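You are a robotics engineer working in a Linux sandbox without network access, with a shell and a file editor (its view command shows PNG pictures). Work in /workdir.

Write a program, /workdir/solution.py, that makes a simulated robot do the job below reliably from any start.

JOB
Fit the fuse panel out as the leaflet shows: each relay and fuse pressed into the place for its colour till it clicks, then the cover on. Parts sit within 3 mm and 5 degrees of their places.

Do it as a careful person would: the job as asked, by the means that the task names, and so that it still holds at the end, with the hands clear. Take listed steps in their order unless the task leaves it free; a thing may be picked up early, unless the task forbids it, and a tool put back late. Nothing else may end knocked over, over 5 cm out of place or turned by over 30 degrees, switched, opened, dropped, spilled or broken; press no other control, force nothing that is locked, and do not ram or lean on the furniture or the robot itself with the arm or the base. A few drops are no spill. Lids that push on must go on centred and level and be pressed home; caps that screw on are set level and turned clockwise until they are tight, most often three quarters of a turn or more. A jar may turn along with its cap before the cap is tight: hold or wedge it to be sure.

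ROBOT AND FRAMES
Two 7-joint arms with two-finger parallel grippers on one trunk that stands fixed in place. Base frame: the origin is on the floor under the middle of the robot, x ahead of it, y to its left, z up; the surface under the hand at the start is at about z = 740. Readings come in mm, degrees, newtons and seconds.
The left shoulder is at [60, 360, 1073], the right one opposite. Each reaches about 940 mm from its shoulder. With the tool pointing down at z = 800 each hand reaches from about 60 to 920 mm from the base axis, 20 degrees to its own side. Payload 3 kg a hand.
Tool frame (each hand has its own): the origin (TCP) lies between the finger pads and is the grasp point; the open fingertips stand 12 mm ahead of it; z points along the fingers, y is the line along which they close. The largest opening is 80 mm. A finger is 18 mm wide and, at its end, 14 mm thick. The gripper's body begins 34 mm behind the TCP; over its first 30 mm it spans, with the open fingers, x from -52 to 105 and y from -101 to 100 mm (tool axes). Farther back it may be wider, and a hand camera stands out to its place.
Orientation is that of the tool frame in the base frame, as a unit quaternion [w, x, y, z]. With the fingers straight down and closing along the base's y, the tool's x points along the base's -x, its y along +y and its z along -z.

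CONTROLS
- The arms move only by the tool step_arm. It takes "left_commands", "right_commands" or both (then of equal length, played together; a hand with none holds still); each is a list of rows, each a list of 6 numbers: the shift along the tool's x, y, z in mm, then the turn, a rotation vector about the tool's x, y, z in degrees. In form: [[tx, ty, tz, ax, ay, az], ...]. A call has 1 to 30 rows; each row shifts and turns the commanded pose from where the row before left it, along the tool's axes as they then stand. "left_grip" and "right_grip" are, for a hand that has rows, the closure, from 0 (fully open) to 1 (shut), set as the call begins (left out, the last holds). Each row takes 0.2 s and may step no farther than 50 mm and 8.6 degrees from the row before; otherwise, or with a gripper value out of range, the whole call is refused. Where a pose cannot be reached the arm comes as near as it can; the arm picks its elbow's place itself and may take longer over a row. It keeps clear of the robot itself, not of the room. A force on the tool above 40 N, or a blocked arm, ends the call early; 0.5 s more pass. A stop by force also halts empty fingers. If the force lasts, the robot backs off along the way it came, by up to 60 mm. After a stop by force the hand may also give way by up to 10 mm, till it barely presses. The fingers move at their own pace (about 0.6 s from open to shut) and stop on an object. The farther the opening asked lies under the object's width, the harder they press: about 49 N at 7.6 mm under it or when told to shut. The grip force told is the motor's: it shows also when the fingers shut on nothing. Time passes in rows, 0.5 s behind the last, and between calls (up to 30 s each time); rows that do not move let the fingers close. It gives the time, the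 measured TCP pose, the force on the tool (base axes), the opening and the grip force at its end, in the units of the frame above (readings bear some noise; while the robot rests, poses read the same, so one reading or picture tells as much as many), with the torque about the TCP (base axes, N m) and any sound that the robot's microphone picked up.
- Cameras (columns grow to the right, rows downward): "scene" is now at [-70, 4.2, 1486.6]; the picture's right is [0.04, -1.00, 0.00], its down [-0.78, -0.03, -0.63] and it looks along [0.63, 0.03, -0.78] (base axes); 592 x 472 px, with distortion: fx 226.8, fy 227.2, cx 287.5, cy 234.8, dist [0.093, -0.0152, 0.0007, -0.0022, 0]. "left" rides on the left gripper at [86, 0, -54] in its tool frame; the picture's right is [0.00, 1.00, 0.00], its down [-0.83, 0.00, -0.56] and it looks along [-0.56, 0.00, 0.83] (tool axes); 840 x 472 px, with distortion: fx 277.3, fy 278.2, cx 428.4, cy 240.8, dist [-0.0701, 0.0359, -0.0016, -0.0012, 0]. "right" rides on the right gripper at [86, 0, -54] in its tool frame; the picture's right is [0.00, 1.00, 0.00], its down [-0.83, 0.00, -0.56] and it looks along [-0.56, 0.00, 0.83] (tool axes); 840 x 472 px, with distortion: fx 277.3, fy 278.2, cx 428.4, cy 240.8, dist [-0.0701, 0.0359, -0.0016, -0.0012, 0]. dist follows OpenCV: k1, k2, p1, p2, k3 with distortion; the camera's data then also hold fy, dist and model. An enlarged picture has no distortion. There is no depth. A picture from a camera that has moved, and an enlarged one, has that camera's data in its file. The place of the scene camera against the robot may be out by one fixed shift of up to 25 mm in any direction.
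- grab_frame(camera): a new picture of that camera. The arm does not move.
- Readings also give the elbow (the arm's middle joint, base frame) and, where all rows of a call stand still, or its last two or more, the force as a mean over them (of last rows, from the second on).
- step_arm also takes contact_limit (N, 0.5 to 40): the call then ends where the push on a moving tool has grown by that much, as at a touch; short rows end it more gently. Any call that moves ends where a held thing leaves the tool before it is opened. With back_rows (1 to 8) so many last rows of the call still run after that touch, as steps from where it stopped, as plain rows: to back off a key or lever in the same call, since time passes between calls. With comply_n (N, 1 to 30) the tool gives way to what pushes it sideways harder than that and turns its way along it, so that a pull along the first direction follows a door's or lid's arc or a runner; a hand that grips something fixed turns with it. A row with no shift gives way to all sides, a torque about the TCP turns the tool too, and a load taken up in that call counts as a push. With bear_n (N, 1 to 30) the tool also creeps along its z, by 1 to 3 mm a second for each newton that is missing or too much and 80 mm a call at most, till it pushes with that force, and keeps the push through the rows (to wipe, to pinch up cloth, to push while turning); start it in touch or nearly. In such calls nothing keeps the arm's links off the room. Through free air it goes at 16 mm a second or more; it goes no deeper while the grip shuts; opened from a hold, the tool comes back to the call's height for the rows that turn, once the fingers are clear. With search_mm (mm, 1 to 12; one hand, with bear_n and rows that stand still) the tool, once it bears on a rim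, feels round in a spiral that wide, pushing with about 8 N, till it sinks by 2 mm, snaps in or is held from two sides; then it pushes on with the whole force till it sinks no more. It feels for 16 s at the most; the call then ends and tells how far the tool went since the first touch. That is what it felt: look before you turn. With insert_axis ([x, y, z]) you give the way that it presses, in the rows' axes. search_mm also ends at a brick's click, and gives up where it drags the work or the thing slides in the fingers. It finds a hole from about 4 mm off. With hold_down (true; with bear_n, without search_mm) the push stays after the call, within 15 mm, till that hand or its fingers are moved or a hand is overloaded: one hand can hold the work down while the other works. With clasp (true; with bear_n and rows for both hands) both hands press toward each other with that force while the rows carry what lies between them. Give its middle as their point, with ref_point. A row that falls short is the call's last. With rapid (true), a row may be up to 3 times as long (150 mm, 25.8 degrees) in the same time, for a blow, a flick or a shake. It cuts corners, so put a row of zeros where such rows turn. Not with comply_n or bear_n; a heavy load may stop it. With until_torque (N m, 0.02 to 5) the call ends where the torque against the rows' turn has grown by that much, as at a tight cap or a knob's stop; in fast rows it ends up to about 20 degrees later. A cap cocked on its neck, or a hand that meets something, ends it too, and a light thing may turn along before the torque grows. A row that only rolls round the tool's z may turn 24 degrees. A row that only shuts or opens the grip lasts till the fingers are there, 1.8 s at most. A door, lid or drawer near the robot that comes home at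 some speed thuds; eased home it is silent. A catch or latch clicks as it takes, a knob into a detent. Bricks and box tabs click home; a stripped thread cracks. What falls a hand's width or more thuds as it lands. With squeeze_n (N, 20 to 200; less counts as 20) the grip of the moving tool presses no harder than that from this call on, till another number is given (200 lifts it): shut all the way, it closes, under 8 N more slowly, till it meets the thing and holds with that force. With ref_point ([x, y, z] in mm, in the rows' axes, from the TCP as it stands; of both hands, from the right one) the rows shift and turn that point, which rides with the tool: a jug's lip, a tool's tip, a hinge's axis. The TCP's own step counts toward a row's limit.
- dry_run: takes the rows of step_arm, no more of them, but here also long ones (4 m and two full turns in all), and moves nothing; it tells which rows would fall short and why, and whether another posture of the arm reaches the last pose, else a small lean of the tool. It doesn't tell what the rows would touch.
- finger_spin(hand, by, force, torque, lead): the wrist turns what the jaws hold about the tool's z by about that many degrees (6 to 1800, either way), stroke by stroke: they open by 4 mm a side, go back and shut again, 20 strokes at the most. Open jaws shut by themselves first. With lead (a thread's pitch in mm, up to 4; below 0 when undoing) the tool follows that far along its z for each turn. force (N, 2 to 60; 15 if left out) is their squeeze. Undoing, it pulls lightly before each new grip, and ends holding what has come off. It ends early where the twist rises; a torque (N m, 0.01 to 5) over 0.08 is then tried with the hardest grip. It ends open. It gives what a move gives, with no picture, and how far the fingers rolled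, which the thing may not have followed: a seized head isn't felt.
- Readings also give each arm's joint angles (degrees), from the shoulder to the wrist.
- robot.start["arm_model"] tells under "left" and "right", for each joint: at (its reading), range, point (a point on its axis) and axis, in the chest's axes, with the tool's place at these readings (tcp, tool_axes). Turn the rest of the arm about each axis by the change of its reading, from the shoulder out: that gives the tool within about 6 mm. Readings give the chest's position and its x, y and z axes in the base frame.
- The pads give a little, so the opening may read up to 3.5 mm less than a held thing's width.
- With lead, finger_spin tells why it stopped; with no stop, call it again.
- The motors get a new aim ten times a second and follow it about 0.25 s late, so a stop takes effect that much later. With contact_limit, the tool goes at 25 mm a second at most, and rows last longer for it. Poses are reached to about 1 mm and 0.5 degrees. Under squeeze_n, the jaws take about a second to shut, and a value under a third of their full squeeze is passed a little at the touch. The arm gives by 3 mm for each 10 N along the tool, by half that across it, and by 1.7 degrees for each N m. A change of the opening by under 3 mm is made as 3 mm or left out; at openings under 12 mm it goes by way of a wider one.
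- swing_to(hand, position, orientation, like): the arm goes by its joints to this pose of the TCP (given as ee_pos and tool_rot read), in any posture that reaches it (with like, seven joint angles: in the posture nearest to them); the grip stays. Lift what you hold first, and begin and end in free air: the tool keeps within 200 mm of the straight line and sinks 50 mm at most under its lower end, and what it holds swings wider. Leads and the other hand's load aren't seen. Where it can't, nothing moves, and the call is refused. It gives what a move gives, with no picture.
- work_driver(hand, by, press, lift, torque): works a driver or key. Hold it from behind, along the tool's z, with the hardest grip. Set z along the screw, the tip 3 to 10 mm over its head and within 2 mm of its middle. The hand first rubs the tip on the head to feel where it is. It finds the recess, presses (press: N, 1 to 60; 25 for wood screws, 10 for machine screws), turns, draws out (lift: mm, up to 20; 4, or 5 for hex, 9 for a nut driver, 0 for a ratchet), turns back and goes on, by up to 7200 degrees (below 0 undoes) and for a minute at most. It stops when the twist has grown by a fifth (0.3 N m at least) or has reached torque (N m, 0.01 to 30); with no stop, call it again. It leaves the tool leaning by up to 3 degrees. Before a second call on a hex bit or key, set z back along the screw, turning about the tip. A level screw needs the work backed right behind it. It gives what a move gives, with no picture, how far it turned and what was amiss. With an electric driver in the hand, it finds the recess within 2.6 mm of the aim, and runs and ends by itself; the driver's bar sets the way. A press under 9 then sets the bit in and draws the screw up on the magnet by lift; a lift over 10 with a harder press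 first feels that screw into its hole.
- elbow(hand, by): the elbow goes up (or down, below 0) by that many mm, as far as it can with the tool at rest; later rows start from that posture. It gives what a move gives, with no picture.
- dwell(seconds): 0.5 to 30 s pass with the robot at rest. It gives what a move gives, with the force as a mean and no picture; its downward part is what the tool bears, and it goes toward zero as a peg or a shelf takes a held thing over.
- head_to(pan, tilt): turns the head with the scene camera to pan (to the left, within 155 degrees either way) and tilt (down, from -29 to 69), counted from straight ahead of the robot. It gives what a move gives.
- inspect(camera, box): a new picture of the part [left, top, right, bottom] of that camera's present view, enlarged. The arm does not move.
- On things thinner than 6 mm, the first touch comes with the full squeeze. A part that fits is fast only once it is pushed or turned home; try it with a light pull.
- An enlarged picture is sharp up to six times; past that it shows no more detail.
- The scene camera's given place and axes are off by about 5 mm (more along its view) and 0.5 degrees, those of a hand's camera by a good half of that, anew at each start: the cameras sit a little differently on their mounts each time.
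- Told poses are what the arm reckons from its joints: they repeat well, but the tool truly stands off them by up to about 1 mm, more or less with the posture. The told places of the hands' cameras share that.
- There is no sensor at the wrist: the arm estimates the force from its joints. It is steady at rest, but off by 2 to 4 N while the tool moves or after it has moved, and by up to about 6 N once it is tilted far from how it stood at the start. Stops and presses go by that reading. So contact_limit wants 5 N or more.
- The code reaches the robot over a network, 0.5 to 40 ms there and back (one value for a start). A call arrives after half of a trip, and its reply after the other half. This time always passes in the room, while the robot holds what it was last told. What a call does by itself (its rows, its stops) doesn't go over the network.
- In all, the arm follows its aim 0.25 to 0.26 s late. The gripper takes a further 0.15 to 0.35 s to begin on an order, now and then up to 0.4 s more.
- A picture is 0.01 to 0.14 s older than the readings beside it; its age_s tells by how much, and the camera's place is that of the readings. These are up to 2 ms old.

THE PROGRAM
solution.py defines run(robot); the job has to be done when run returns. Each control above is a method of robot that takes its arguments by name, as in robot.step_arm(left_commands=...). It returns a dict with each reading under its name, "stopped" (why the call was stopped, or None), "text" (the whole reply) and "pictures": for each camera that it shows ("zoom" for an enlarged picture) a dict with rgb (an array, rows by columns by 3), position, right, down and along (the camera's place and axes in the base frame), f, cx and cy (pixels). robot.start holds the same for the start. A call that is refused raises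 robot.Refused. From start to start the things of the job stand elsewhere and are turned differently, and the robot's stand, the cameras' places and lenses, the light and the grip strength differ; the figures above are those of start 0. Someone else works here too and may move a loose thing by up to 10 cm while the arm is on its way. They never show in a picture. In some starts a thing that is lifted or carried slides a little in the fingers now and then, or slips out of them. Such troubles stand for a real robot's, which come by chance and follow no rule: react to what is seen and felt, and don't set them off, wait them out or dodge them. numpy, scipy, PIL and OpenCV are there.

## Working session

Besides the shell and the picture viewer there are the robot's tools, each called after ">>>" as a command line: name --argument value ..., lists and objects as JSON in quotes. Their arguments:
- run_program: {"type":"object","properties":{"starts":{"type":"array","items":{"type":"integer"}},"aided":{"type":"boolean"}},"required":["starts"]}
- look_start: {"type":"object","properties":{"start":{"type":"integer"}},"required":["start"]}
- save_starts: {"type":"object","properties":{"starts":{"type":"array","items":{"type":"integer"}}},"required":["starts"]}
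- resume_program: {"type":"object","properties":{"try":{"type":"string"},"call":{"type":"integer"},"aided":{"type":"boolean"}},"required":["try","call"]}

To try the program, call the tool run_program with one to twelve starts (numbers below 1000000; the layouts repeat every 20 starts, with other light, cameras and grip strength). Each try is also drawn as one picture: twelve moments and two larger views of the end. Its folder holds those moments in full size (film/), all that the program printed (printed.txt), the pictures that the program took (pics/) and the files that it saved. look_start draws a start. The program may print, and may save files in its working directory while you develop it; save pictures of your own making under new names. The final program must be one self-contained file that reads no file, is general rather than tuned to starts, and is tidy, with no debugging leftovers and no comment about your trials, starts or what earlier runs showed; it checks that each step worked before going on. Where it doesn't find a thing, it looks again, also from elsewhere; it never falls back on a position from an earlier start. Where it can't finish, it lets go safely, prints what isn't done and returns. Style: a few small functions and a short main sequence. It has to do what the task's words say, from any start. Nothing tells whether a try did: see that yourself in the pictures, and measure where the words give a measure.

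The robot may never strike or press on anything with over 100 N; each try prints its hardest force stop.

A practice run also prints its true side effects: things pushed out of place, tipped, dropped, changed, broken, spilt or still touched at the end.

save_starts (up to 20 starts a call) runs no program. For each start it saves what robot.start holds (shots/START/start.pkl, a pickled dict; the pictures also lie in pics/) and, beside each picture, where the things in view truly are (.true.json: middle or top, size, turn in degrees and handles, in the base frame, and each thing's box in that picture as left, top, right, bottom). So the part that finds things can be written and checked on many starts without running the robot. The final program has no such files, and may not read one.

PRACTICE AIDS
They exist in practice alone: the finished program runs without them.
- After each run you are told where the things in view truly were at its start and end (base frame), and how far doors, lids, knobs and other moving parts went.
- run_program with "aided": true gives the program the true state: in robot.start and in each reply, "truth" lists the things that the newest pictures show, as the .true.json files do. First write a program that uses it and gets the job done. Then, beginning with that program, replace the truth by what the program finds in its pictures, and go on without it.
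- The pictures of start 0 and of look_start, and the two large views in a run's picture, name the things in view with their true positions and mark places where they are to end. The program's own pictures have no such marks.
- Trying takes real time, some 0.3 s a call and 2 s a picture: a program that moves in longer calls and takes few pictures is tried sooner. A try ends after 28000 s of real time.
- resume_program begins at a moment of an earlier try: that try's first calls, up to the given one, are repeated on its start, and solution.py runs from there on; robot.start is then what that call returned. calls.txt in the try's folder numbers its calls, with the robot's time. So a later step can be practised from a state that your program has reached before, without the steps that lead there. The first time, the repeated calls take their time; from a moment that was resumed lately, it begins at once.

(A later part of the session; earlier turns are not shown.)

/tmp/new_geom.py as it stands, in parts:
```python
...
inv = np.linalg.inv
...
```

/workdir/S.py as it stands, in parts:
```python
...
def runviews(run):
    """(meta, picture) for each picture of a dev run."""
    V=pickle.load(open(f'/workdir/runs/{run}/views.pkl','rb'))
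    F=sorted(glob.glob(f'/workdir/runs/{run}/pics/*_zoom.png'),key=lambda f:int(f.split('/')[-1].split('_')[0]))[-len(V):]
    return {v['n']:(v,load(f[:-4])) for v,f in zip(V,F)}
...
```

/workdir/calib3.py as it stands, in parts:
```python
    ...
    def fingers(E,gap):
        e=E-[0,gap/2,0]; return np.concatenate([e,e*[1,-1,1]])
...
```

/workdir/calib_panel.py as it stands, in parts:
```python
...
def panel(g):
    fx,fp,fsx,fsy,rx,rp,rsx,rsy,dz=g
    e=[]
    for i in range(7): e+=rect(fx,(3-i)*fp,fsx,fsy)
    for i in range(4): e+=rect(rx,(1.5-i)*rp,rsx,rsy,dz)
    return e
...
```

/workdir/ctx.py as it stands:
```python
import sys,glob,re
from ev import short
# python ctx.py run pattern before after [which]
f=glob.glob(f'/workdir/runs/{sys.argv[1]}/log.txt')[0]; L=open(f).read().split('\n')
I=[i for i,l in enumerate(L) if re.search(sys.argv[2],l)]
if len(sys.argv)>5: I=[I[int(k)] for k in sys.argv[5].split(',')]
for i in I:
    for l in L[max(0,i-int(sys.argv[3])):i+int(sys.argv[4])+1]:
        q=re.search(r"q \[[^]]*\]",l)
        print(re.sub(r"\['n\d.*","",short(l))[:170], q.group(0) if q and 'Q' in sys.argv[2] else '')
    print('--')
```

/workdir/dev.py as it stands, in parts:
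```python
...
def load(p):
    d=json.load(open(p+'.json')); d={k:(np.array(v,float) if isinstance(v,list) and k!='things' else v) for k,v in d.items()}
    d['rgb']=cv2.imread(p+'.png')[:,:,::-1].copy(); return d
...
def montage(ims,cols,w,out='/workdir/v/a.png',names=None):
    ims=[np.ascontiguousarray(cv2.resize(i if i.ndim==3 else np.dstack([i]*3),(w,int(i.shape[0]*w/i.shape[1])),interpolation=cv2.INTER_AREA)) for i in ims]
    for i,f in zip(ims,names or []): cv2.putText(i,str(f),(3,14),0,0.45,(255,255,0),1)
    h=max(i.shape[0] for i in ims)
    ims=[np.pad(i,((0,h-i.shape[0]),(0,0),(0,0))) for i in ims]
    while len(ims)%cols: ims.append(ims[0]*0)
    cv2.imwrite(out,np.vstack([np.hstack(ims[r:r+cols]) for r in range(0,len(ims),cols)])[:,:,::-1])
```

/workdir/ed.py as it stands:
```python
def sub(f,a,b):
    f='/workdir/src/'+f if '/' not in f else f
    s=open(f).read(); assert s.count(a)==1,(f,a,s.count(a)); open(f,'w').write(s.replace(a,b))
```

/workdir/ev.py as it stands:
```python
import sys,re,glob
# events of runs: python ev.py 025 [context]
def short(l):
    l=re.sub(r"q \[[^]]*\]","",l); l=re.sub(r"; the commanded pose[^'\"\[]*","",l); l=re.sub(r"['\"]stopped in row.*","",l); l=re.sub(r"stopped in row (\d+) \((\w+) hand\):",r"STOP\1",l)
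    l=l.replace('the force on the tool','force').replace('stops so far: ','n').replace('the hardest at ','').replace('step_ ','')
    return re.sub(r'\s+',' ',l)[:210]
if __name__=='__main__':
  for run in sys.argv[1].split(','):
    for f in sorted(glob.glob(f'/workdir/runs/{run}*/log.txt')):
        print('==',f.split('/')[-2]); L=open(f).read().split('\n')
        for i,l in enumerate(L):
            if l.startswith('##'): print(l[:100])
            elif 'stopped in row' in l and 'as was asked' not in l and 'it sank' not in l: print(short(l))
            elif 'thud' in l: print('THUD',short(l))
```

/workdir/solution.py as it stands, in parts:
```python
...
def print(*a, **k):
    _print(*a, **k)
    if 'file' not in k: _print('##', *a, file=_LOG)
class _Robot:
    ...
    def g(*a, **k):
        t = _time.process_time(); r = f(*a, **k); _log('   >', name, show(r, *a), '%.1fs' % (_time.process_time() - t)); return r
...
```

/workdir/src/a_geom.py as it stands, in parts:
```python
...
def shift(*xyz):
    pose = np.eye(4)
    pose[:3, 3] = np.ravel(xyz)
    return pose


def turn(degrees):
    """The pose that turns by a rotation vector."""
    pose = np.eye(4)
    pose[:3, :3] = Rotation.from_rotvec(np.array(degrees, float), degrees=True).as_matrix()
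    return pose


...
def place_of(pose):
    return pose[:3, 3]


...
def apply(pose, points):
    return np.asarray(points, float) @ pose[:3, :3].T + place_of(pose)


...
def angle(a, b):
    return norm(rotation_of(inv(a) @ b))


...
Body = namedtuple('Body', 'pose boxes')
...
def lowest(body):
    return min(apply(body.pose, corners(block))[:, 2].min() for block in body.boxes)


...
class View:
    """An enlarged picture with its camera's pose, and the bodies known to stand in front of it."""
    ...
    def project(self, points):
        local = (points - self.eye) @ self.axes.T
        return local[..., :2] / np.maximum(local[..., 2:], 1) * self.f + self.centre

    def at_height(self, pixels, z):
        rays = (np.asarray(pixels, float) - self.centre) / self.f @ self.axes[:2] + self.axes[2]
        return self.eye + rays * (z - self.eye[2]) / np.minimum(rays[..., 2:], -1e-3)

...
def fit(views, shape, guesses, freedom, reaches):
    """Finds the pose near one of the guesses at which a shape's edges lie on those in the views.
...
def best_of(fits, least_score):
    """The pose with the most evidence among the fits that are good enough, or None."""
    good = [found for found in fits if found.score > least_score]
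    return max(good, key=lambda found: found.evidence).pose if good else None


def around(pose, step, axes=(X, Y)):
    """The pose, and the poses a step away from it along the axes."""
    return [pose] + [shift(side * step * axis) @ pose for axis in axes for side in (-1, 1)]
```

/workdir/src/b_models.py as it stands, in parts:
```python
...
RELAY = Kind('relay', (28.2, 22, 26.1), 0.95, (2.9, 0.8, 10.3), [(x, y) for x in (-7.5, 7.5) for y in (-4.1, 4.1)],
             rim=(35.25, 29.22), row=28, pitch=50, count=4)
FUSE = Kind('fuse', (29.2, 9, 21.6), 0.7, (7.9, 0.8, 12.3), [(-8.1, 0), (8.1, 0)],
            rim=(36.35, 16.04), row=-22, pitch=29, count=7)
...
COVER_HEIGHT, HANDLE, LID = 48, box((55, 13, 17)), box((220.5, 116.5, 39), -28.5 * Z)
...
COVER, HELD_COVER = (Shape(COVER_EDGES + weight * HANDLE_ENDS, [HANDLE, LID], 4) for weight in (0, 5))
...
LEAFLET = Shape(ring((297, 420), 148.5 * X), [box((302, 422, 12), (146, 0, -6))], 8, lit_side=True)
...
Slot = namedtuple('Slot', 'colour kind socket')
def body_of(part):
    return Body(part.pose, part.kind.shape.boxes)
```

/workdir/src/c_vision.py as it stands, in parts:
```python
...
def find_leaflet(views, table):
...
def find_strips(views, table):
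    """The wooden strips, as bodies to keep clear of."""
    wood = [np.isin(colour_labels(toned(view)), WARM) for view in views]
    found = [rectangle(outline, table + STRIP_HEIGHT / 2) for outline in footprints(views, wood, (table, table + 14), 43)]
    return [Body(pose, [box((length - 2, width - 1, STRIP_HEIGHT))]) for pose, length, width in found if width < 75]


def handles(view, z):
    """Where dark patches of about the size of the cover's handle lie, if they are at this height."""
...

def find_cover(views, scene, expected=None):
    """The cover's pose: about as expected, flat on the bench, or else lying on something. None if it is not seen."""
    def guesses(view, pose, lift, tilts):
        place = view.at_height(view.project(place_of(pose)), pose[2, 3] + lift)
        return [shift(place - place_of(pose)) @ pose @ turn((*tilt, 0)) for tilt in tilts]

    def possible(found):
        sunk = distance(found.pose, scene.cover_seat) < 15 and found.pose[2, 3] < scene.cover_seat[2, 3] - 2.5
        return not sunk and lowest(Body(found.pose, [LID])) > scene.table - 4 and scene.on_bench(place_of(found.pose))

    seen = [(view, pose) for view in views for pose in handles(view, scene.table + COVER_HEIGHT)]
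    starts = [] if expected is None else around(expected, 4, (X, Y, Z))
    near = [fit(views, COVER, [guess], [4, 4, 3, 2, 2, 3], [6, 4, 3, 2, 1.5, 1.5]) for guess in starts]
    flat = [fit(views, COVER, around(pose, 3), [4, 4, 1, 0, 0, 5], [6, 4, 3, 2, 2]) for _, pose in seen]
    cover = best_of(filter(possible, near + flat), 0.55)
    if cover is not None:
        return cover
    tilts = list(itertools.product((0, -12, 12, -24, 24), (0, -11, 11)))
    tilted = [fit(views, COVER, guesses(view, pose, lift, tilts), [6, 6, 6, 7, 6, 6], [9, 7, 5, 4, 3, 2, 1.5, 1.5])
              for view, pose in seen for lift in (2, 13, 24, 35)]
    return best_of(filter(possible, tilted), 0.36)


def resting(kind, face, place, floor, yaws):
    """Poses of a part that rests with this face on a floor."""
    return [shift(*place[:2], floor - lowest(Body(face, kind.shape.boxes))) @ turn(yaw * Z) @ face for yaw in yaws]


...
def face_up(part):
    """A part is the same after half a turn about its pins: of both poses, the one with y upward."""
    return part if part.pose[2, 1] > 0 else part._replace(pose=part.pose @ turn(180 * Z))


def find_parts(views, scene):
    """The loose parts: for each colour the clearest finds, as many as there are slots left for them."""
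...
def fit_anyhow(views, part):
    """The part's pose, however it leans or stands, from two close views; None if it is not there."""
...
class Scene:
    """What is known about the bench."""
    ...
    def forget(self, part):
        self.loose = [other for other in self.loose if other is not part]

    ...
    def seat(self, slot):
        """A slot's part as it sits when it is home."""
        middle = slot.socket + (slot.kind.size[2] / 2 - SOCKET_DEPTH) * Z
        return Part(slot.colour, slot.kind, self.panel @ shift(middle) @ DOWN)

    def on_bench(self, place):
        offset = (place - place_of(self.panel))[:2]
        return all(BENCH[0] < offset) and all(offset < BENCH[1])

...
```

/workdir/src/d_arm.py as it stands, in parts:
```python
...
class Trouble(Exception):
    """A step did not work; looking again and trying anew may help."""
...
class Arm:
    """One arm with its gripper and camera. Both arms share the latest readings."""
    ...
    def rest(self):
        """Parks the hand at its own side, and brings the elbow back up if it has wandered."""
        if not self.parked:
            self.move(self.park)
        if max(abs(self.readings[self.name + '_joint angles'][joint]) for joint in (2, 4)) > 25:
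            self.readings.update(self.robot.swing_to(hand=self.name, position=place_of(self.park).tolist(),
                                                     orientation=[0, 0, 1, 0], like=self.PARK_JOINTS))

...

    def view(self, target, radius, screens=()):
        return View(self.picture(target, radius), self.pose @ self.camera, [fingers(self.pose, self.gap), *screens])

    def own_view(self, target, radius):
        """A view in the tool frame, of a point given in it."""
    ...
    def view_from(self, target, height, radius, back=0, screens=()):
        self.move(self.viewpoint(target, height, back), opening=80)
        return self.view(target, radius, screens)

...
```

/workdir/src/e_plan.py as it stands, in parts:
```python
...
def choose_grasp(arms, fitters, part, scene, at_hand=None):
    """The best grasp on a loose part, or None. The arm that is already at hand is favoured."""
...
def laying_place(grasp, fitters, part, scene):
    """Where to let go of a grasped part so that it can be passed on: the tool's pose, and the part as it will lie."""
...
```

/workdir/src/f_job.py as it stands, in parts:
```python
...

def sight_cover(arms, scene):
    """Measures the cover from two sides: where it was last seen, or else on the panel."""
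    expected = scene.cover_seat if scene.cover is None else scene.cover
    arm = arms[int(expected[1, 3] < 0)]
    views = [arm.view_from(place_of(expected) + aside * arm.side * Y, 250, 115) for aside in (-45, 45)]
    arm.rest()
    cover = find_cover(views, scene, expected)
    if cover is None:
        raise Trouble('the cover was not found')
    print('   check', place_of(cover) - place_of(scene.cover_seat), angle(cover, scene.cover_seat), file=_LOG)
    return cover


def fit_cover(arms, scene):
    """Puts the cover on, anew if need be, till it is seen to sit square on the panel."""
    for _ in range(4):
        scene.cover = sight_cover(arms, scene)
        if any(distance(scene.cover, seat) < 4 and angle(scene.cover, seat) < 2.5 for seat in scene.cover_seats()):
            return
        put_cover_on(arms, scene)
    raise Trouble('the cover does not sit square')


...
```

View /workdir/v/a.png

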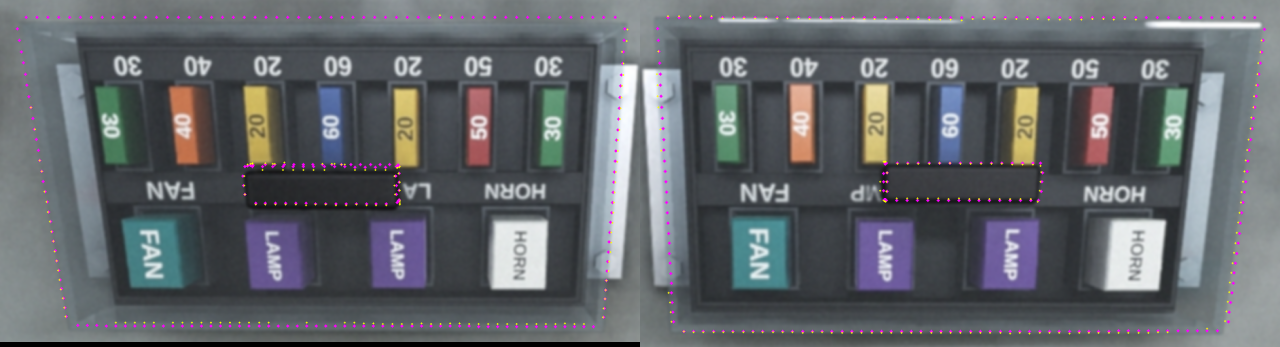

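```bash
cd /workdir; python ctx.py 029_start1 "^75[4-9] |Q" 0 0 | grep -v "^--"; python - <<'EOF'
from S import *
np.set_printoptions(precision=2,suppress=True,linewidth=200)
import json
R=runviews('029_start1')
for k in list(R)[:12]+list(R)[-8:]:
    v,p=R[k]; print(k,v['hand'],apply(inv(v['tool']),p['position']),p.get('age_s'),place_of(v['tool']))
EOF
ls runs/029_start1/pics | tail -3; cat runs/029_start1/pics/$(ls runs/029_start1/pics | grep json | tail -1)
```

```text
754 t1172 right=2 -> [576.0, 0.8, 867.8] F [0.4, 0.5, -1.1] gap 26.9  q [22, 30, 14, 110, -10, 41, -48]
755 t1175 right=13 -> [400.0, -469.8, 1010.1] F [1.1, 1.1, -1.0] gap 26.9  q [-11, -30, -8, 158, -4, 52, -14]
756 t1178 right=13 right_grip=0.0 -> [622.0, 44.1, 985.6] F [0.3, -0.1, 0.3] gap 79.6  q [21, 42, 18, 69, -2, 85, 37]
757 inspect {'camera': 'right', 'box': [195, 50, 658, 310]}  
758 t1179 right=3 right_grip=0.0 -> [634.7, -46.2, 980.9] F [0.3, 1.4, 1.3] gap 79.6  q [14, 38, 17, 76, 0, 87, 29]
759 inspect {'camera': 'right', 'box': [194, 52, 657, 312]}  
3 left [ 86.6   0.6 -54.7] 0.107 [ 400.2  469.7 1010.2]
6 right [ 86.31   0.58 -53.65] 0.105 [ 399.7 -470.1 1009.9]
8 left [ 86.76   0.49 -54.79] 0.101 [ 660.4   49.6 1067.1]
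10 left [ 87.     0.57 -54.57] 0.094 [635.4  -1.3 906. ]
13 left [ 86.79   0.39 -54.33] 0.095 [ 455.3  258.4 1059.5]
15 left [ 86.67   0.49 -54.65] 0.101 [ 716.8  258.8 1069.4]
18 right [ 86.43   0.29 -53.46] 0.099 [ 455.3 -262.2 1059.1]
20 right [ 86.08   0.2  -53.74] 0.123 [ 716.3 -260.6 1069.4]
23 right [ 86.33   0.28 -54.14] 0.101 [ 718.  -195.4 1007.7]
26 right [ 86.18   0.13 -53.84] 0.096 [ 692.5 -174.1  836. ]
33 right [ 86.51   0.18 -53.63] 0.116 [469.  -10.9 842.3]
44 left [ 86.81   0.61 -54.63] 0.109 [604.8  73.7 817.7]
713 left [ 86.48   0.32 -54.55] 0.115 [552.4 -88.  817.5]
733 right [ 86.4    0.45 -54.19] 0.097 [ 732.8 -394.5  965.5]
735 right [ 85.84   0.19 -53.73] 0.112 [ 732.9 -485.2  966.6]
738 right [ 85.69  -0.2  -53.96] 0.12 [ 689.3 -440.4  884.1]
744 right [ 85.78   0.4  -54.  ] 0.099 [575.7  -1.2 858.2]
745 right [ 85.38   0.4  -54.  ] 0.115 [575.7  -1.2 858.2]
757 right [ 86.18   0.63 -53.89] 0.107 [622.   44.1 985.6]
759 right [ 86.14   0.24 -53.8 ] 0.102 [634.7 -46.2 980.9]
816_zoom.png
818_zoom.json
818_zoom.png
{"position": [575.2, -46.1, 1063.2], "right": [-0.0004, 1.0, 0.001], "down": [0.9776, 0.0001, 0.2102], "along": [0.2102, 0.001, -0.9776], "f": 485.8, "cx": 423.8, "cy": 342.2, "age_s": 0.102}
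```

```bash
cd /workdir; cat > e1.py <<'EOF'
from ed import sub
f='c_vision.py'
s=open('src/'+f).read()
a=s.index('def find_cover('); b=s.index('def resting(')
s=s[:a]+'''def find_cover(views, scene, expected=None):
    """The cover's pose: about as expected, flat on the bench, or else lying on something. None if it is not seen."""
    def guesses(view, pose, lift):
        place = view.at_height(view.project(place_of(pose)), pose[2, 3] + lift)
        tilts = itertools.product((0, -12, 12, -24, 24), (0, -11, 11), [0])
        return [shift(place - place_of(pose)) @ pose @ turn(tilt) for tilt in tilts]

    def possible(found):
        x, y, z = apply(inv(scene.cover_seat), place_of(found.pose))
        in_panel = abs(x) < 110 and abs(y) < 60 and z < -5
        in_bench = lowest(Body(found.pose, [LID])) < scene.table - 4
        return scene.on_bench(place_of(found.pose)) and not in_panel and not in_bench

    seen = [(view, pose) for view in views for pose in handles(view, scene.table + COVER_HEIGHT)]
    fits = [fit(views, COVER, around(pose, 3), [4, 4, 1, 0, 0, 5], [6, 4, 3, 2, 2]) for _, pose in seen]
    if expected is not None:
        fits += [fit(views, COVER, [guess], [4, 4, 3, 2, 2, 3], [6, 4, 3, 2, 1.5, 1.5])
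                 for guess in around(expected, 4, (X, Y, Z))]
    cover = best_of(filter(possible, fits), 0.55)
    if cover is not None:
        return cover
    fits += [fit(views, COVER, guesses(view, pose, lift), [6, 6, 6, 7, 6, 6], [9, 7, 5, 4, 3, 2, 1.5, 1.5])
             for view, pose in seen for lift in (2, 13, 24, 35)]
    return best_of(filter(possible, fits), 0.39)


'''+s[b:]
open('src/'+f,'w').write(s)
f='f_job.py'
s=open('src/'+f).read()
a=s.index('def sight_cover('); b=s.index('def fit_cover(')
s=s[:a]+'''def sight_cover(arms, scene):
    """Measures the cover from two sides: where it was last seen, or else on the panel."""
    for expected in [pose for pose in (scene.cover, scene.cover_seat) if pose is not None]:
        arm = arms[int(expected[1, 3] < 0)]
        views = [arm.view_from(place_of(expected) + aside * arm.side * Y, 250, 115) for aside in (45, -45)]
        arm.rest()
        cover = find_cover(views, scene, expected)
        if cover is not None:
            print('   check', place_of(cover) - place_of(scene.cover_seat), angle(cover, scene.cover_seat), file=_LOG)
            return cover
    raise Trouble('the cover was not found')


'''+s[b:]
open('src/'+f,'w').write(s)
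sub('d_arm.py','''    def view(self, target, radius, screens=()):
''','''    def view(self, target, radius, screens=()):
        """A view in the base frame, taken once the arm has come to rest."""
        self.readings.update(self.robot.dwell(seconds=0.5))
''')
sub('/workdir/z_fault.txt','= 1, 6,','= 2, 6,')
EOF
python e1.py; rm e1.py; ./build fault
```

```text
1470 solution.py
```

>>> run_program --starts '[22,25,31,39]'

```text
start 22: the program ran to its end; ended at 1062 s after 609 calls; force stops 0; side effects: none; picture: runs/030_start22/film.png
truly, at the start (base frame, mm): fuse panel cover middle [914.0, -299.0, 768.0], turned 26.0 degrees; green blade fuse middle [787.0, -159.0, 744.0], turned 57.0 degrees; red blade fuse middle [768.0, 164.0, 744.0], turned -138.0 degrees; yellow blade fuse middle [552.0, 48.0, 744.0], turned -112.0 degrees; blue blade fuse middle [796.0, 36.0, 744.0], turned 152.0 degrees; yellow blade fuse middle [746.0, 354.0, 744.0], turned -127.0 degrees; orange blade fuse middle [585.0, 158.0, 744.0], turned -121.0 degrees; green blade fuse middle [744.0, 274.0, 744.0], turned -104.0 degrees; white plug-in relay middle [538.0, -377.0, 751.0], turned -153.0 degrees; purple plug-in relay middle [475.0, -200.0, 751.0], turned -51.0 degrees; purple plug-in relay middle [794.0, -457.0, 751.0], turned 53.0 degrees; teal plug-in relay middle [517.0, -68.0, 751.0], turned 59.0 degrees; relay strip middle [635.0, -335.0, 749.0], turned -90.0 degrees; fuse strip middle [665.0, 255.0, 749.0], turned -90.0 degrees
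truly, at the end (base frame, mm): fuse panel cover middle [914.0, -299.0, 768.0], turned 26.0 degrees; green blade fuse middle [787.0, -159.0, 744.0], turned 57.0 degrees; red blade fuse middle [768.0, 164.0, 744.0], turned -138.0 degrees; yellow blade fuse middle [552.0, 48.0, 744.0], turned -112.0 degrees; blue blade fuse middle [796.0, 36.0, 744.0], turned 152.0 degrees; yellow blade fuse middle [746.0, 354.0, 744.0], turned -127.0 degrees; orange blade fuse middle [585.0, 158.0, 744.0], turned -121.0 degrees; green blade fuse middle [744.0, 274.0, 744.0], turned -104.0 degrees; white plug-in relay middle [703.0, 25.0, 779.0], turned -90.0 degrees; purple plug-in relay middle [831.0, -45.0, 758.0], turned -76.0 degrees; purple plug-in relay middle [703.0, -25.0, 779.0], turned -90.0 degrees; teal plug-in relay middle [517.0, -68.0, 751.0], turned 59.0 degrees; relay strip middle [635.0, -335.0, 749.0], turned -90.0 degrees; fuse strip middle [665.0, 255.0, 749.0], turned -90.0 degrees
Setback: the fingers closed on 0.0 mm instead of 28 mm.
Setback: INJECTED drop in insert at [703. -26. 854.].
Setback: no grasp fits the purple relay.
Setback: no grasp fits the purple relay.
Setback: no grasp fits the purple relay.
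Setback: no grasp fits the purple relay.
Setback: no grasp fits the purple relay.
Setback: no grasp fits the purple relay.
Setback: no grasp fits the purple relay.
Setback: no grasp fits the purple relay.
Setback: no grasp fits the purple relay.
Setback: no grasp fits the purple relay.
Setback: no grasp fits the purple relay.
Setback: no grasp fits the purple relay.
Setback: no grasp fits the purple relay.
Setback: no grasp fits the purple relay.
Not fitted: purple relay, teal relay, green fuse, red fuse, yellow fuse, blue fuse, yellow fuse, orange fuse, green fuse, the cover.

start 25: the program ran to its end; ended at 1149 s after 647 calls; force stops 0; side effects: none; picture: runs/030_start25/film.png
truly, at the start (base frame, mm): fuse panel cover middle [865.0, -293.0, 768.0], turned 2.0 degrees; green blade fuse middle [651.0, 140.0, 748.0], turned 83.0 degrees; red blade fuse middle [886.0, 297.0, 744.0], turned 68.0 degrees; yellow blade fuse middle [723.0, 301.0, 744.0], turned 85.0 degrees; blue blade fuse middle [774.0, 128.0, 744.0], turned -111.0 degrees; yellow blade fuse middle [493.0, 138.0, 744.0], turned 51.0 degrees; orange blade fuse middle [732.0, 236.0, 744.0], turned -140.0 degrees; green blade fuse middle [581.0, 384.0, 744.0], turned -22.0 degrees; white plug-in relay middle [549.0, -182.0, 751.0], turned -9.0 degrees; purple plug-in relay middle [716.0, -312.0, 751.0], turned 115.0 degrees; purple plug-in relay middle [800.0, 12.0, 751.0], turned 69.0 degrees; teal plug-in relay middle [504.0, -8.0, 751.0], turned -140.0 degrees; fuse strip middle [665.0, 305.0, 749.0], turned -90.0 degrees; relay strip middle [635.0, -285.0, 749.0], turned -90.0 degrees; leaflet middle [966.0, 37.0, 873.0], turned -84.0 degrees
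truly, at the end (base frame, mm): fuse panel cover middle [865.0, -293.0, 768.0], turned 2.0 degrees; green blade fuse middle [651.0, 140.0, 748.0], turned 83.0 degrees; red blade fuse middle [886.0, 297.0, 744.0], turned 68.0 degrees; yellow blade fuse middle [723.0, 301.0, 744.0], turned 85.0 degrees; blue blade fuse middle [774.0, 128.0, 744.0], turned -111.0 degrees; yellow blade fuse middle [493.0, 138.0, 744.0], turned 51.0 degrees; orange blade fuse middle [732.0, 236.0, 744.0], turned -140.0 degrees; green blade fuse middle [581.0, 384.0, 744.0], turned -22.0 degrees; white plug-in relay middle [703.0, 75.0, 778.0], turned -90.0 degrees; purple plug-in relay middle [703.0, 25.0, 778.0], turned 90.0 degrees; purple plug-in relay middle [704.0, -7.0, 790.0], turned 180.0 degrees; teal plug-in relay middle [508.0, -19.0, 751.0], turned -143.0 degrees; relay strip middle [635.0, -285.0, 749.0], turned -90.0 degrees; fuse strip middle [665.0, 305.0, 749.0], turned -90.0 degrees
Setback: INJECTED drop in insert at [703.  25. 854.].
Setback: INJECTED drop in hand_over at [525.  11. 863.].
Setback: the purple relay is not where it was.
Setback: INJECTED drop in hand_over at [495.  34. 854.].
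Setback: INJECTED drop in insert at [658. -23. 855.].
Setback: INJECTED drop in insert at [689. -25. 854.].
Setback: no purple part could be taken up.
Setback: no grasp fits the purple relay.
Setback: no grasp fits the purple relay.
Setback: no grasp fits the purple relay.
Setback: no purple part could be taken up.
Setback: no grasp fits the purple relay.
Setback: no grasp fits the purple relay.
Setback: no grasp fits the purple relay.
Setback: no purple part could be taken up.
Setback: no grasp fits the purple relay.
Not fitted: purple relay, teal relay, green fuse, red fuse, yellow fuse, blue fuse, yellow fuse, orange fuse, green fuse, the cover.

start 31: the program ran to its end; ended at 1378 s after 904 calls; force stops 0; side effects: none; picture: runs/030_start31/film.png
truly, at the start (base frame, mm): fuse panel cover middle [664.0, -377.0, 768.0], turned -91.0 degrees; green blade fuse middle [616.0, 128.0, 744.0], turned -174.0 degrees; red blade fuse middle [689.0, 137.0, 744.0], turned 106.0 degrees; yellow blade fuse middle [425.0, 78.0, 744.0], turned -88.0 degrees; blue blade fuse middle [337.0, 142.0, 744.0], turned -143.0 degrees; yellow blade fuse middle [375.0, -16.0, 744.0], turned -79.0 degrees; orange blade fuse middle [690.0, 287.0, 744.0], turned -152.0 degrees; green blade fuse middle [687.0, 229.0, 744.0], turned -160.0 degrees; white plug-in relay middle [446.0, 4.0, 751.0], turned 4.0 degrees; purple plug-in relay middle [450.0, -144.0, 751.0], turned 180.0 degrees; purple plug-in relay middle [541.0, -192.0, 754.0], turned -72.0 degrees; teal plug-in relay middle [696.0, -104.0, 751.0], turned -16.0 degrees; fuse strip middle [565.0, 255.0, 749.0], turned -90.0 degrees; relay strip middle [535.0, -335.0, 749.0], turned -90.0 degrees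; leaflet middle [849.0, -29.0, 873.0], turned -88.0 degrees
truly, at the end (base frame, mm): fuse panel cover middle [664.0, -377.0, 768.0], turned -91.0 degrees; green blade fuse middle [553.0, 37.0, 775.0], turned 90.0 degrees; red blade fuse middle [552.0, 8.0, 775.0], turned 90.0 degrees; yellow blade fuse middle [553.0, -21.0, 775.0], turned -90.0 degrees; blue blade fuse middle [598.0, -44.0, 777.0], turned 88.0 degrees; yellow blade fuse middle [354.0, 52.0, 744.0], turned -156.0 degrees; orange blade fuse middle [690.0, 287.0, 744.0], turned -152.0 degrees; green blade fuse middle [501.0, 160.0, 744.0], turned 1.0 degrees; white plug-in relay middle [603.0, 25.0, 779.0], turned 90.0 degrees; purple plug-in relay middle [604.0, -24.0, 781.0], turned -90.0 degrees; purple plug-in relay middle [603.0, -75.0, 778.0], turned -90.0 degrees; teal plug-in relay middle [603.0, -125.0, 779.0], turned -90.0 degrees; relay strip middle [535.0, -335.0, 749.0], turned -90.0 degrees; fuse strip middle [565.0, 255.0, 749.0], turned -90.0 degrees
Setback: INJECTED drop in hand_over at [ 522. -144.  852.].
Setback: INJECTED drop in insert at [589. -75. 854.].
Setback: the left arm was stopped: stopped in row 14 (left hand): the held thing left the tool; the commanded pose is now the measured one.
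Setback: INJECTED drop in hand_over at [486. 140. 852.].
Setback: INJECTED drop in insert at [535. -14. 856.].
Setback: INJECTED drop in insert at [544. -17. 855.].
Setback: INJECTED drop in insert at [553. -50. 853.].
Setback: the blue fuse is not where it was.
Setback: the fingers closed on 0.0 mm instead of 34 mm.
Setback: no grasp fits the blue fuse.
Setback: no blue part could be taken up.
Setback: the blue fuse is not where it was.
Setback: the right arm was stopped: stopped in row 3 (right hand): the held thing left the tool; the commanded pose is now the measured one.
Setback: no grasp fits the blue fuse.
Setback: no blue part could be taken up.
Setback: no grasp fits the blue fuse.
Not fitted: blue fuse, yellow fuse, orange fuse, green fuse, the cover.

start 39: the program ran to its end; ended at 1511 s after 977 calls; force stops 0; side effects: none; picture: runs/030_start39/film.png
truly, at the start (base frame, mm): fuse panel cover middle [881.0, -333.0, 768.0], turned -94.0 degrees; green blade fuse middle [806.0, 144.0, 744.0], turned -30.0 degrees; red blade fuse middle [593.0, 309.0, 744.0], turned -165.0 degrees; yellow blade fuse middle [719.0, 323.0, 744.0], turned -171.0 degrees; blue blade fuse middle [798.0, 228.0, 744.0], turned -146.0 degrees; yellow blade fuse middle [647.0, 464.0, 744.0], turned 28.0 degrees; orange blade fuse middle [560.0, 154.0, 744.0], turned -20.0 degrees; green blade fuse middle [651.0, 381.0, 744.0], turned 161.0 degrees; white plug-in relay middle [591.0, 7.0, 751.0], turned 135.0 degrees; purple plug-in relay middle [740.0, -143.0, 751.0], turned -30.0 degrees; purple plug-in relay middle [835.0, -131.0, 751.0], turned -53.0 degrees; teal plug-in relay middle [480.0, -88.0, 751.0], turned -144.0 degrees; relay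 strip middle [685.0, -235.0, 749.0], turned -90.0 degrees; fuse strip middle [766.0, 395.0, 749.0], turned -86.0 degrees; leaflet middle [987.0, 137.0, 873.0], turned -102.0 degrees
truly, at the end (base frame, mm): fuse panel cover middle [725.0, 50.0, 792.0], turned -90.0 degrees; green blade fuse middle [703.0, -37.0, 775.0], turned 90.0 degrees; red blade fuse middle [703.0, 108.0, 775.0], turned -90.0 degrees; yellow blade fuse middle [703.0, 21.0, 775.0], turned 90.0 degrees; blue blade fuse middle [703.0, 50.0, 775.0], turned 90.0 degrees; yellow blade fuse middle [703.0, 79.0, 775.0], turned 90.0 degrees; orange blade fuse middle [703.0, -8.0, 775.0], turned 90.0 degrees; green blade fuse middle [703.0, 137.0, 775.0], turned -90.0 degrees; white plug-in relay middle [753.0, 125.0, 779.0], turned -90.0 degrees; purple plug-in relay middle [753.0, 25.0, 779.0], turned 90.0 degrees; purple plug-in relay middle [753.0, 75.0, 778.0], turned -90.0 degrees; teal plug-in relay middle [753.0, -25.0, 778.0], turned -90.0 degrees
Setback: INJECTED drop in insert at [574.   9. 864.].
Setback: INJECTED drop in hand_over at [571. -34. 859.].
Setback: INJECTED drop in insert at [708.  23. 855.].
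Setback: INJECTED drop in hand_over at [547. -18. 859.].
Setback: INJECTED drop in insert at [625. -15. 860.].
Setback: what was taken up is not in the fingers as it should be.
Setback: INJECTED drop in hand_over at [566.  34. 855.].
Setback: INJECTED drop in put_cover_on at [ 725. -142.  864.].
Setback: INJECTED drop in put_cover_on at [726.  44. 860.].
```

```bash
cd /workdir; python ev.py 024,025,026,027,028,029,030 | grep -E "^==|held thing left" | grep -v "^##" | grep -B1 "held thing" | grep -v "^--" | cut -c1-110; for s in 22 25 31; do echo $s; grep -E "inspect|choose_grasp|best_of|find_parts|^##" runs/030_start$s/log.txt | tail -14 | cut -c1-130; done
```

```text
== 024_start3
43 t76 right=18 -> [438.5, -61.7, 890.1] F [0.0, 0.6, 1.6] gap 0.0 STOP13 the held thing left the tool['heard:
== 025_start12
532 t746 left=17 -> [672.6, 93.5, 876.4] F [1.2, 0.8, -0.1] gap 0.0 STOP4 the held thing left the tool[
== 026_start13
114 t175 right=17 -> [430.2, -54.9, 890.8] F [-0.7, 1.4, 0.5] gap 0.0 STOP16 the held thing left the tool['hea
772 t1175 right=6 -> [777.4, -424.8, 863.9] F [0.6, 0.5, 1.6] gap 0.0 STOP6 the held thing left the tool['n2, 
== 026_start14
423 t546 left=1 left_grip=1.0 -> [709.9, 36.2, 758.7] F [1.0, -0.9, 2.9] gap 20.3 STOP1 the held thing left th
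== 026_start15
361 t466 right=1 right_grip=1.0 -> [785.7, -49.1, 758.0] F [2.4, 0.1, 0.4] gap 21.0 STOP1 the held thing left 
== 026_start19
84 t128 right=14 -> [422.7, -70.2, 892.0] F [1.2, -1.2, 0.4] gap 0.0 STOP10 the held thing left the tool['hear
== 027_start13
44 t70 right=14 -> [507.7, -58.7, 849.8] F [0.3, 0.3, 1.2] gap 0.0 STOP5 the held thing left the tool[
== 027_start19
200 t297 right=13 -> [615.0, -13.7, 862.9] F [-0.7, 1.4, 3.0] gap 0.0 STOP4 the held thing left the tool['hear
577 t843 right=6 -> [882.6, -334.2, 864.8] F [1.4, 1.3, 1.4] gap 1.5 STOP6 the held thing left the tool[
== 030_start31
358 t501 left=30 -> [542.8, 163.0, 853.0] F [0.6, 0.5, -1.0] gap 0.0 STOP14 the held thing left the tool[
830 t1254 right=3 -> [603.3, -46.4, 825.4] F [1.0, -0.8, -1.7] gap 0.0 STOP3 the held thing left the tool[
22
588 inspect {'camera': 'left', 'box': [193, 51, 661, 314]} 
593 inspect {'camera': 'right', 'box': [169, 33, 685, 323]} 
596 inspect {'camera': 'right', 'box': [190, 46, 664, 312]} 
   > best_of 0.88/125 [859.29  33.85 745.71] 0.0s
   > best_of 0.57/106 0.54/98 0.54/97 0.17/16 0.15/11 [ 910.49 -298.67  789.74] 0.0s
   > find_parts green[ 783. -166.  745.] green[746. 278. 745.] yellow[555.  52. 745.] yellow[749. 357. 745.] blue[801.  31. 745.] 
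   > choose_grasp None 0.5s
601 inspect {'camera': 'right', 'box': [332, 124, 520, 230]} 
   > best_of 0.16/6 None 0.0s
604 inspect {'camera': 'right', 'box': [266, 113, 444, 213]} 
   > best_of 0.64/210 0.64/149 0.34/42 0.24/28 [830.69 -44.26 754.73] 0.0s
   > choose_grasp None 0.5s
## Setback: no grasp fits the purple relay.
## Not fitted: purple relay, teal relay, green fuse, red fuse, yellow fuse, blue fuse, yellow fuse, orange fuse, green fuse, the c
25
626 inspect {'camera': 'left', 'box': [190, 51, 661, 316]} 
630 inspect {'camera': 'right', 'box': [172, 37, 682, 324]} 
633 inspect {'camera': 'right', 'box': [191, 48, 662, 313]} 
   > best_of 0.83/115 [869.39  26.2  745.46] 0.0s
   > best_of 0.74/149 0.74/149 0.20/22 0.12/7 [ 865.3  -294.1   786.92] 0.0s
   > find_parts blue[775. 134. 745.] yellow[489. 133. 745.] green[575. 386. 745.] red[883. 290. 745.] orange[736. 240. 745.] teal[
   > choose_grasp None 2.7s
638 inspect {'camera': 'left', 'box': [317, 125, 531, 245]} 
   > best_of 0.22/11 None 0.0s
642 inspect {'camera': 'left', 'box': [406, 119, 603, 229]} 
   > best_of 0.71/223 0.41/52 0.29/42 0.28/35 0.21/21 0.21/16 [703.42  -2.13 787.36] 0.0s
   > choose_grasp None 2.6s
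## Setback: no grasp fits the purple relay.
## Not fitted: purple relay, teal relay, green fuse, red fuse, yellow fuse, blue fuse, yellow fuse, orange fuse, green fuse, the c
31
884 inspect {'camera': 'left', 'box': [190, 47, 665, 313]} 
888 inspect {'camera': 'right', 'box': [171, 36, 687, 326]} 
891 inspect {'camera': 'right', 'box': [190, 47, 666, 314]} 
   > best_of 0.66/78 [751.88 -32.95 745.15] 0.0s
   > best_of 0.60/106 0.32/47 0.25/30 0.13/8 0.11/6 [ 661.79 -377.83  786.24] 0.0s
   > find_parts orange[684. 289. 745.] green[494. 160. 745.] yellow[359.  54. 745.] blue[576. -55. 799.] 2.9s
   > choose_grasp press right cost 11.0 w 9.0 op 21.0 [576.1  -55.07 811.55] lean 0 0.1s
896 inspect {'camera': 'right', 'box': [302, 153, 559, 297]} 
   > best_of 0.06/3 None 0.0s
899 inspect {'camera': 'right', 'box': [221, 144, 454, 275]} 
   > best_of 0.50/94 0.18/12 0.09/9 0.13/8 0.06/6 0.07/6 [603.18 -44.93 774.06] 0.0s
   > choose_grasp None 2.9s
## Setback: no grasp fits the blue fuse.
## Not fitted: blue fuse, yellow fuse, orange fuse, green fuse, the cover.
```

```bash
cd /workdir; python - <<'EOF'
from S import *
ims=[]
for run,ks in (('030_start22',(601,604)),('030_start25',(638,642)),('030_start31',(896,899))):
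    R=runviews(run); ims+=[R[k][1]['rgb'] for k in ks]
montage(ims,2,600)
EOF
```

```text
(no output)
```

View /workdir/v/a.png

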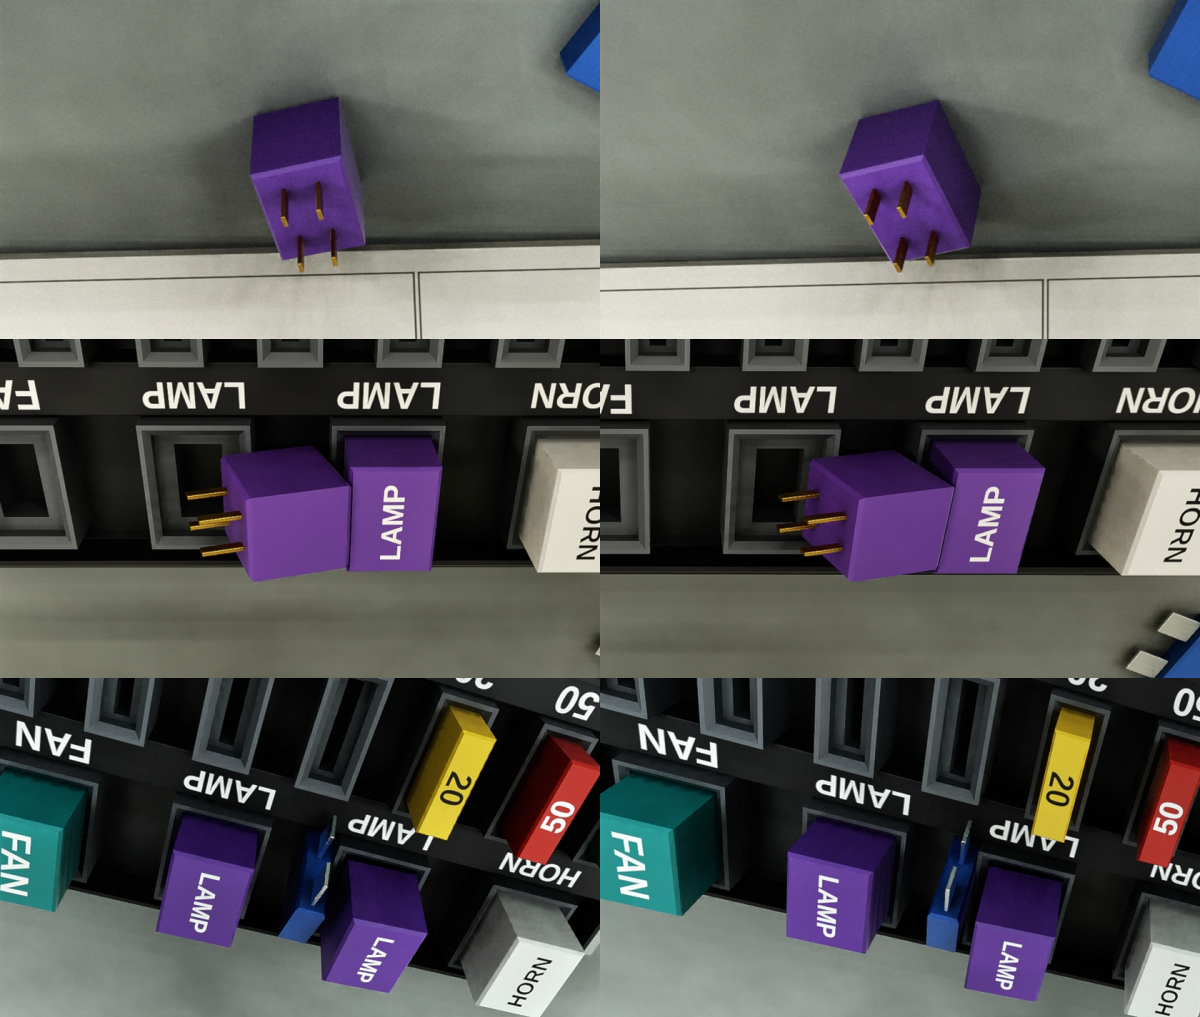

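```bash
cd /workdir; cat > t_ng.py <<'EOF'
from S import *
import sys,os
np.set_printoptions(precision=2,suppress=True,linewidth=200)
st=pickle.load(open('shots/0/start.pkl','rb'))
arms=[Arm(None,st,n) for n in ('left','right')]; arms[0].other,arms[1].other=arms[1],arms[0]
COL='white purple purple teal green red yellow blue yellow orange green'.split()
def rebuild(run,P,nseated,close,colour):
    f=f'/workdir/v/ng_{run}.pkl'
    if os.path.exists(f): return pickle.load(open(f,'rb'))
    R=runviews(run); mk=lambda k:View(R[k][1],R[k][0]['tool']@R[k][0]['camera'],[fingers(R[k][0]['tool'],R[k][0]['gap'])])
    ks=[k for k in sorted(R) if k<close[0]][-4:]
    sc=Scene(); sc.panel=shift(*P,776); V=[mk(k) for k in ks]
    sc.slots=[Slot(c,k,s) for c,(k,s) in zip(COL,[(k,s) for k in (RELAY,FUSE) for s in k.sockets])]
    for n in range(nseated): sc.seated[n]=sc.seat(sc.slots[n])
    for v in V: v.screens+=[body_of(p) for p in sc.seated.values()]
    sc.leaflet=find_leaflet(V,740)
    for v in V: v.screens.append(Body(sc.leaflet,LEAFLET.boxes))
    sc.strips=find_strips(V,740); sc.cover=find_cover(V,sc); sc.loose=find_parts(V,sc)
    p=[p for p in sc.loose if p.colour==colour][0]; pose=fit_anyhow([mk(k) for k in close],p)
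    sc.forget(p); sc.loose.append(face_up(p._replace(pose=pose)))
    pickle.dump(sc,open(f,'wb')); return sc
CASES=[('030_start22',(675,-50),2,(601,604),'purple'),('030_start25',(675,0),2,(638,642),'purple'),('030_start31',(575,-50),7,(896,899),'blue')]
if __name__=='__main__':
  for c in CASES:
    sc=rebuild(*c); p=sc.loose[-1]; t=time.time()
    print(c[0],p.pose[:3]); g=choose_grasp(arms,arms,p,sc)
    print(g and (g.purpose,g.arm.name,g.cost,g.width,g.opening,g.pose[:3]),'%.1fs'%(time.time()-t))
    if g: print(laying_place(g,arms,p,sc)[0][:3])
EOF
python t_ng.py
```

```text
030_start22 [[ -0.97   0.24  -0.01 830.69]
 [ -0.24  -0.97  -0.   -44.26]
 [ -0.01   0.     1.   754.73]]
None 0.4s
030_start25 [[  0.     1.    -0.   703.42]
 [ -0.31  -0.    -0.95  -2.13]
 [ -0.95   0.     0.31 787.37]]
None 2.3s
030_start31 [[  0.44   0.03  -0.9  603.18]
 [ -0.01   1.     0.02 -44.93]
 [  0.9    0.     0.44 774.06]]
None 2.8s
```

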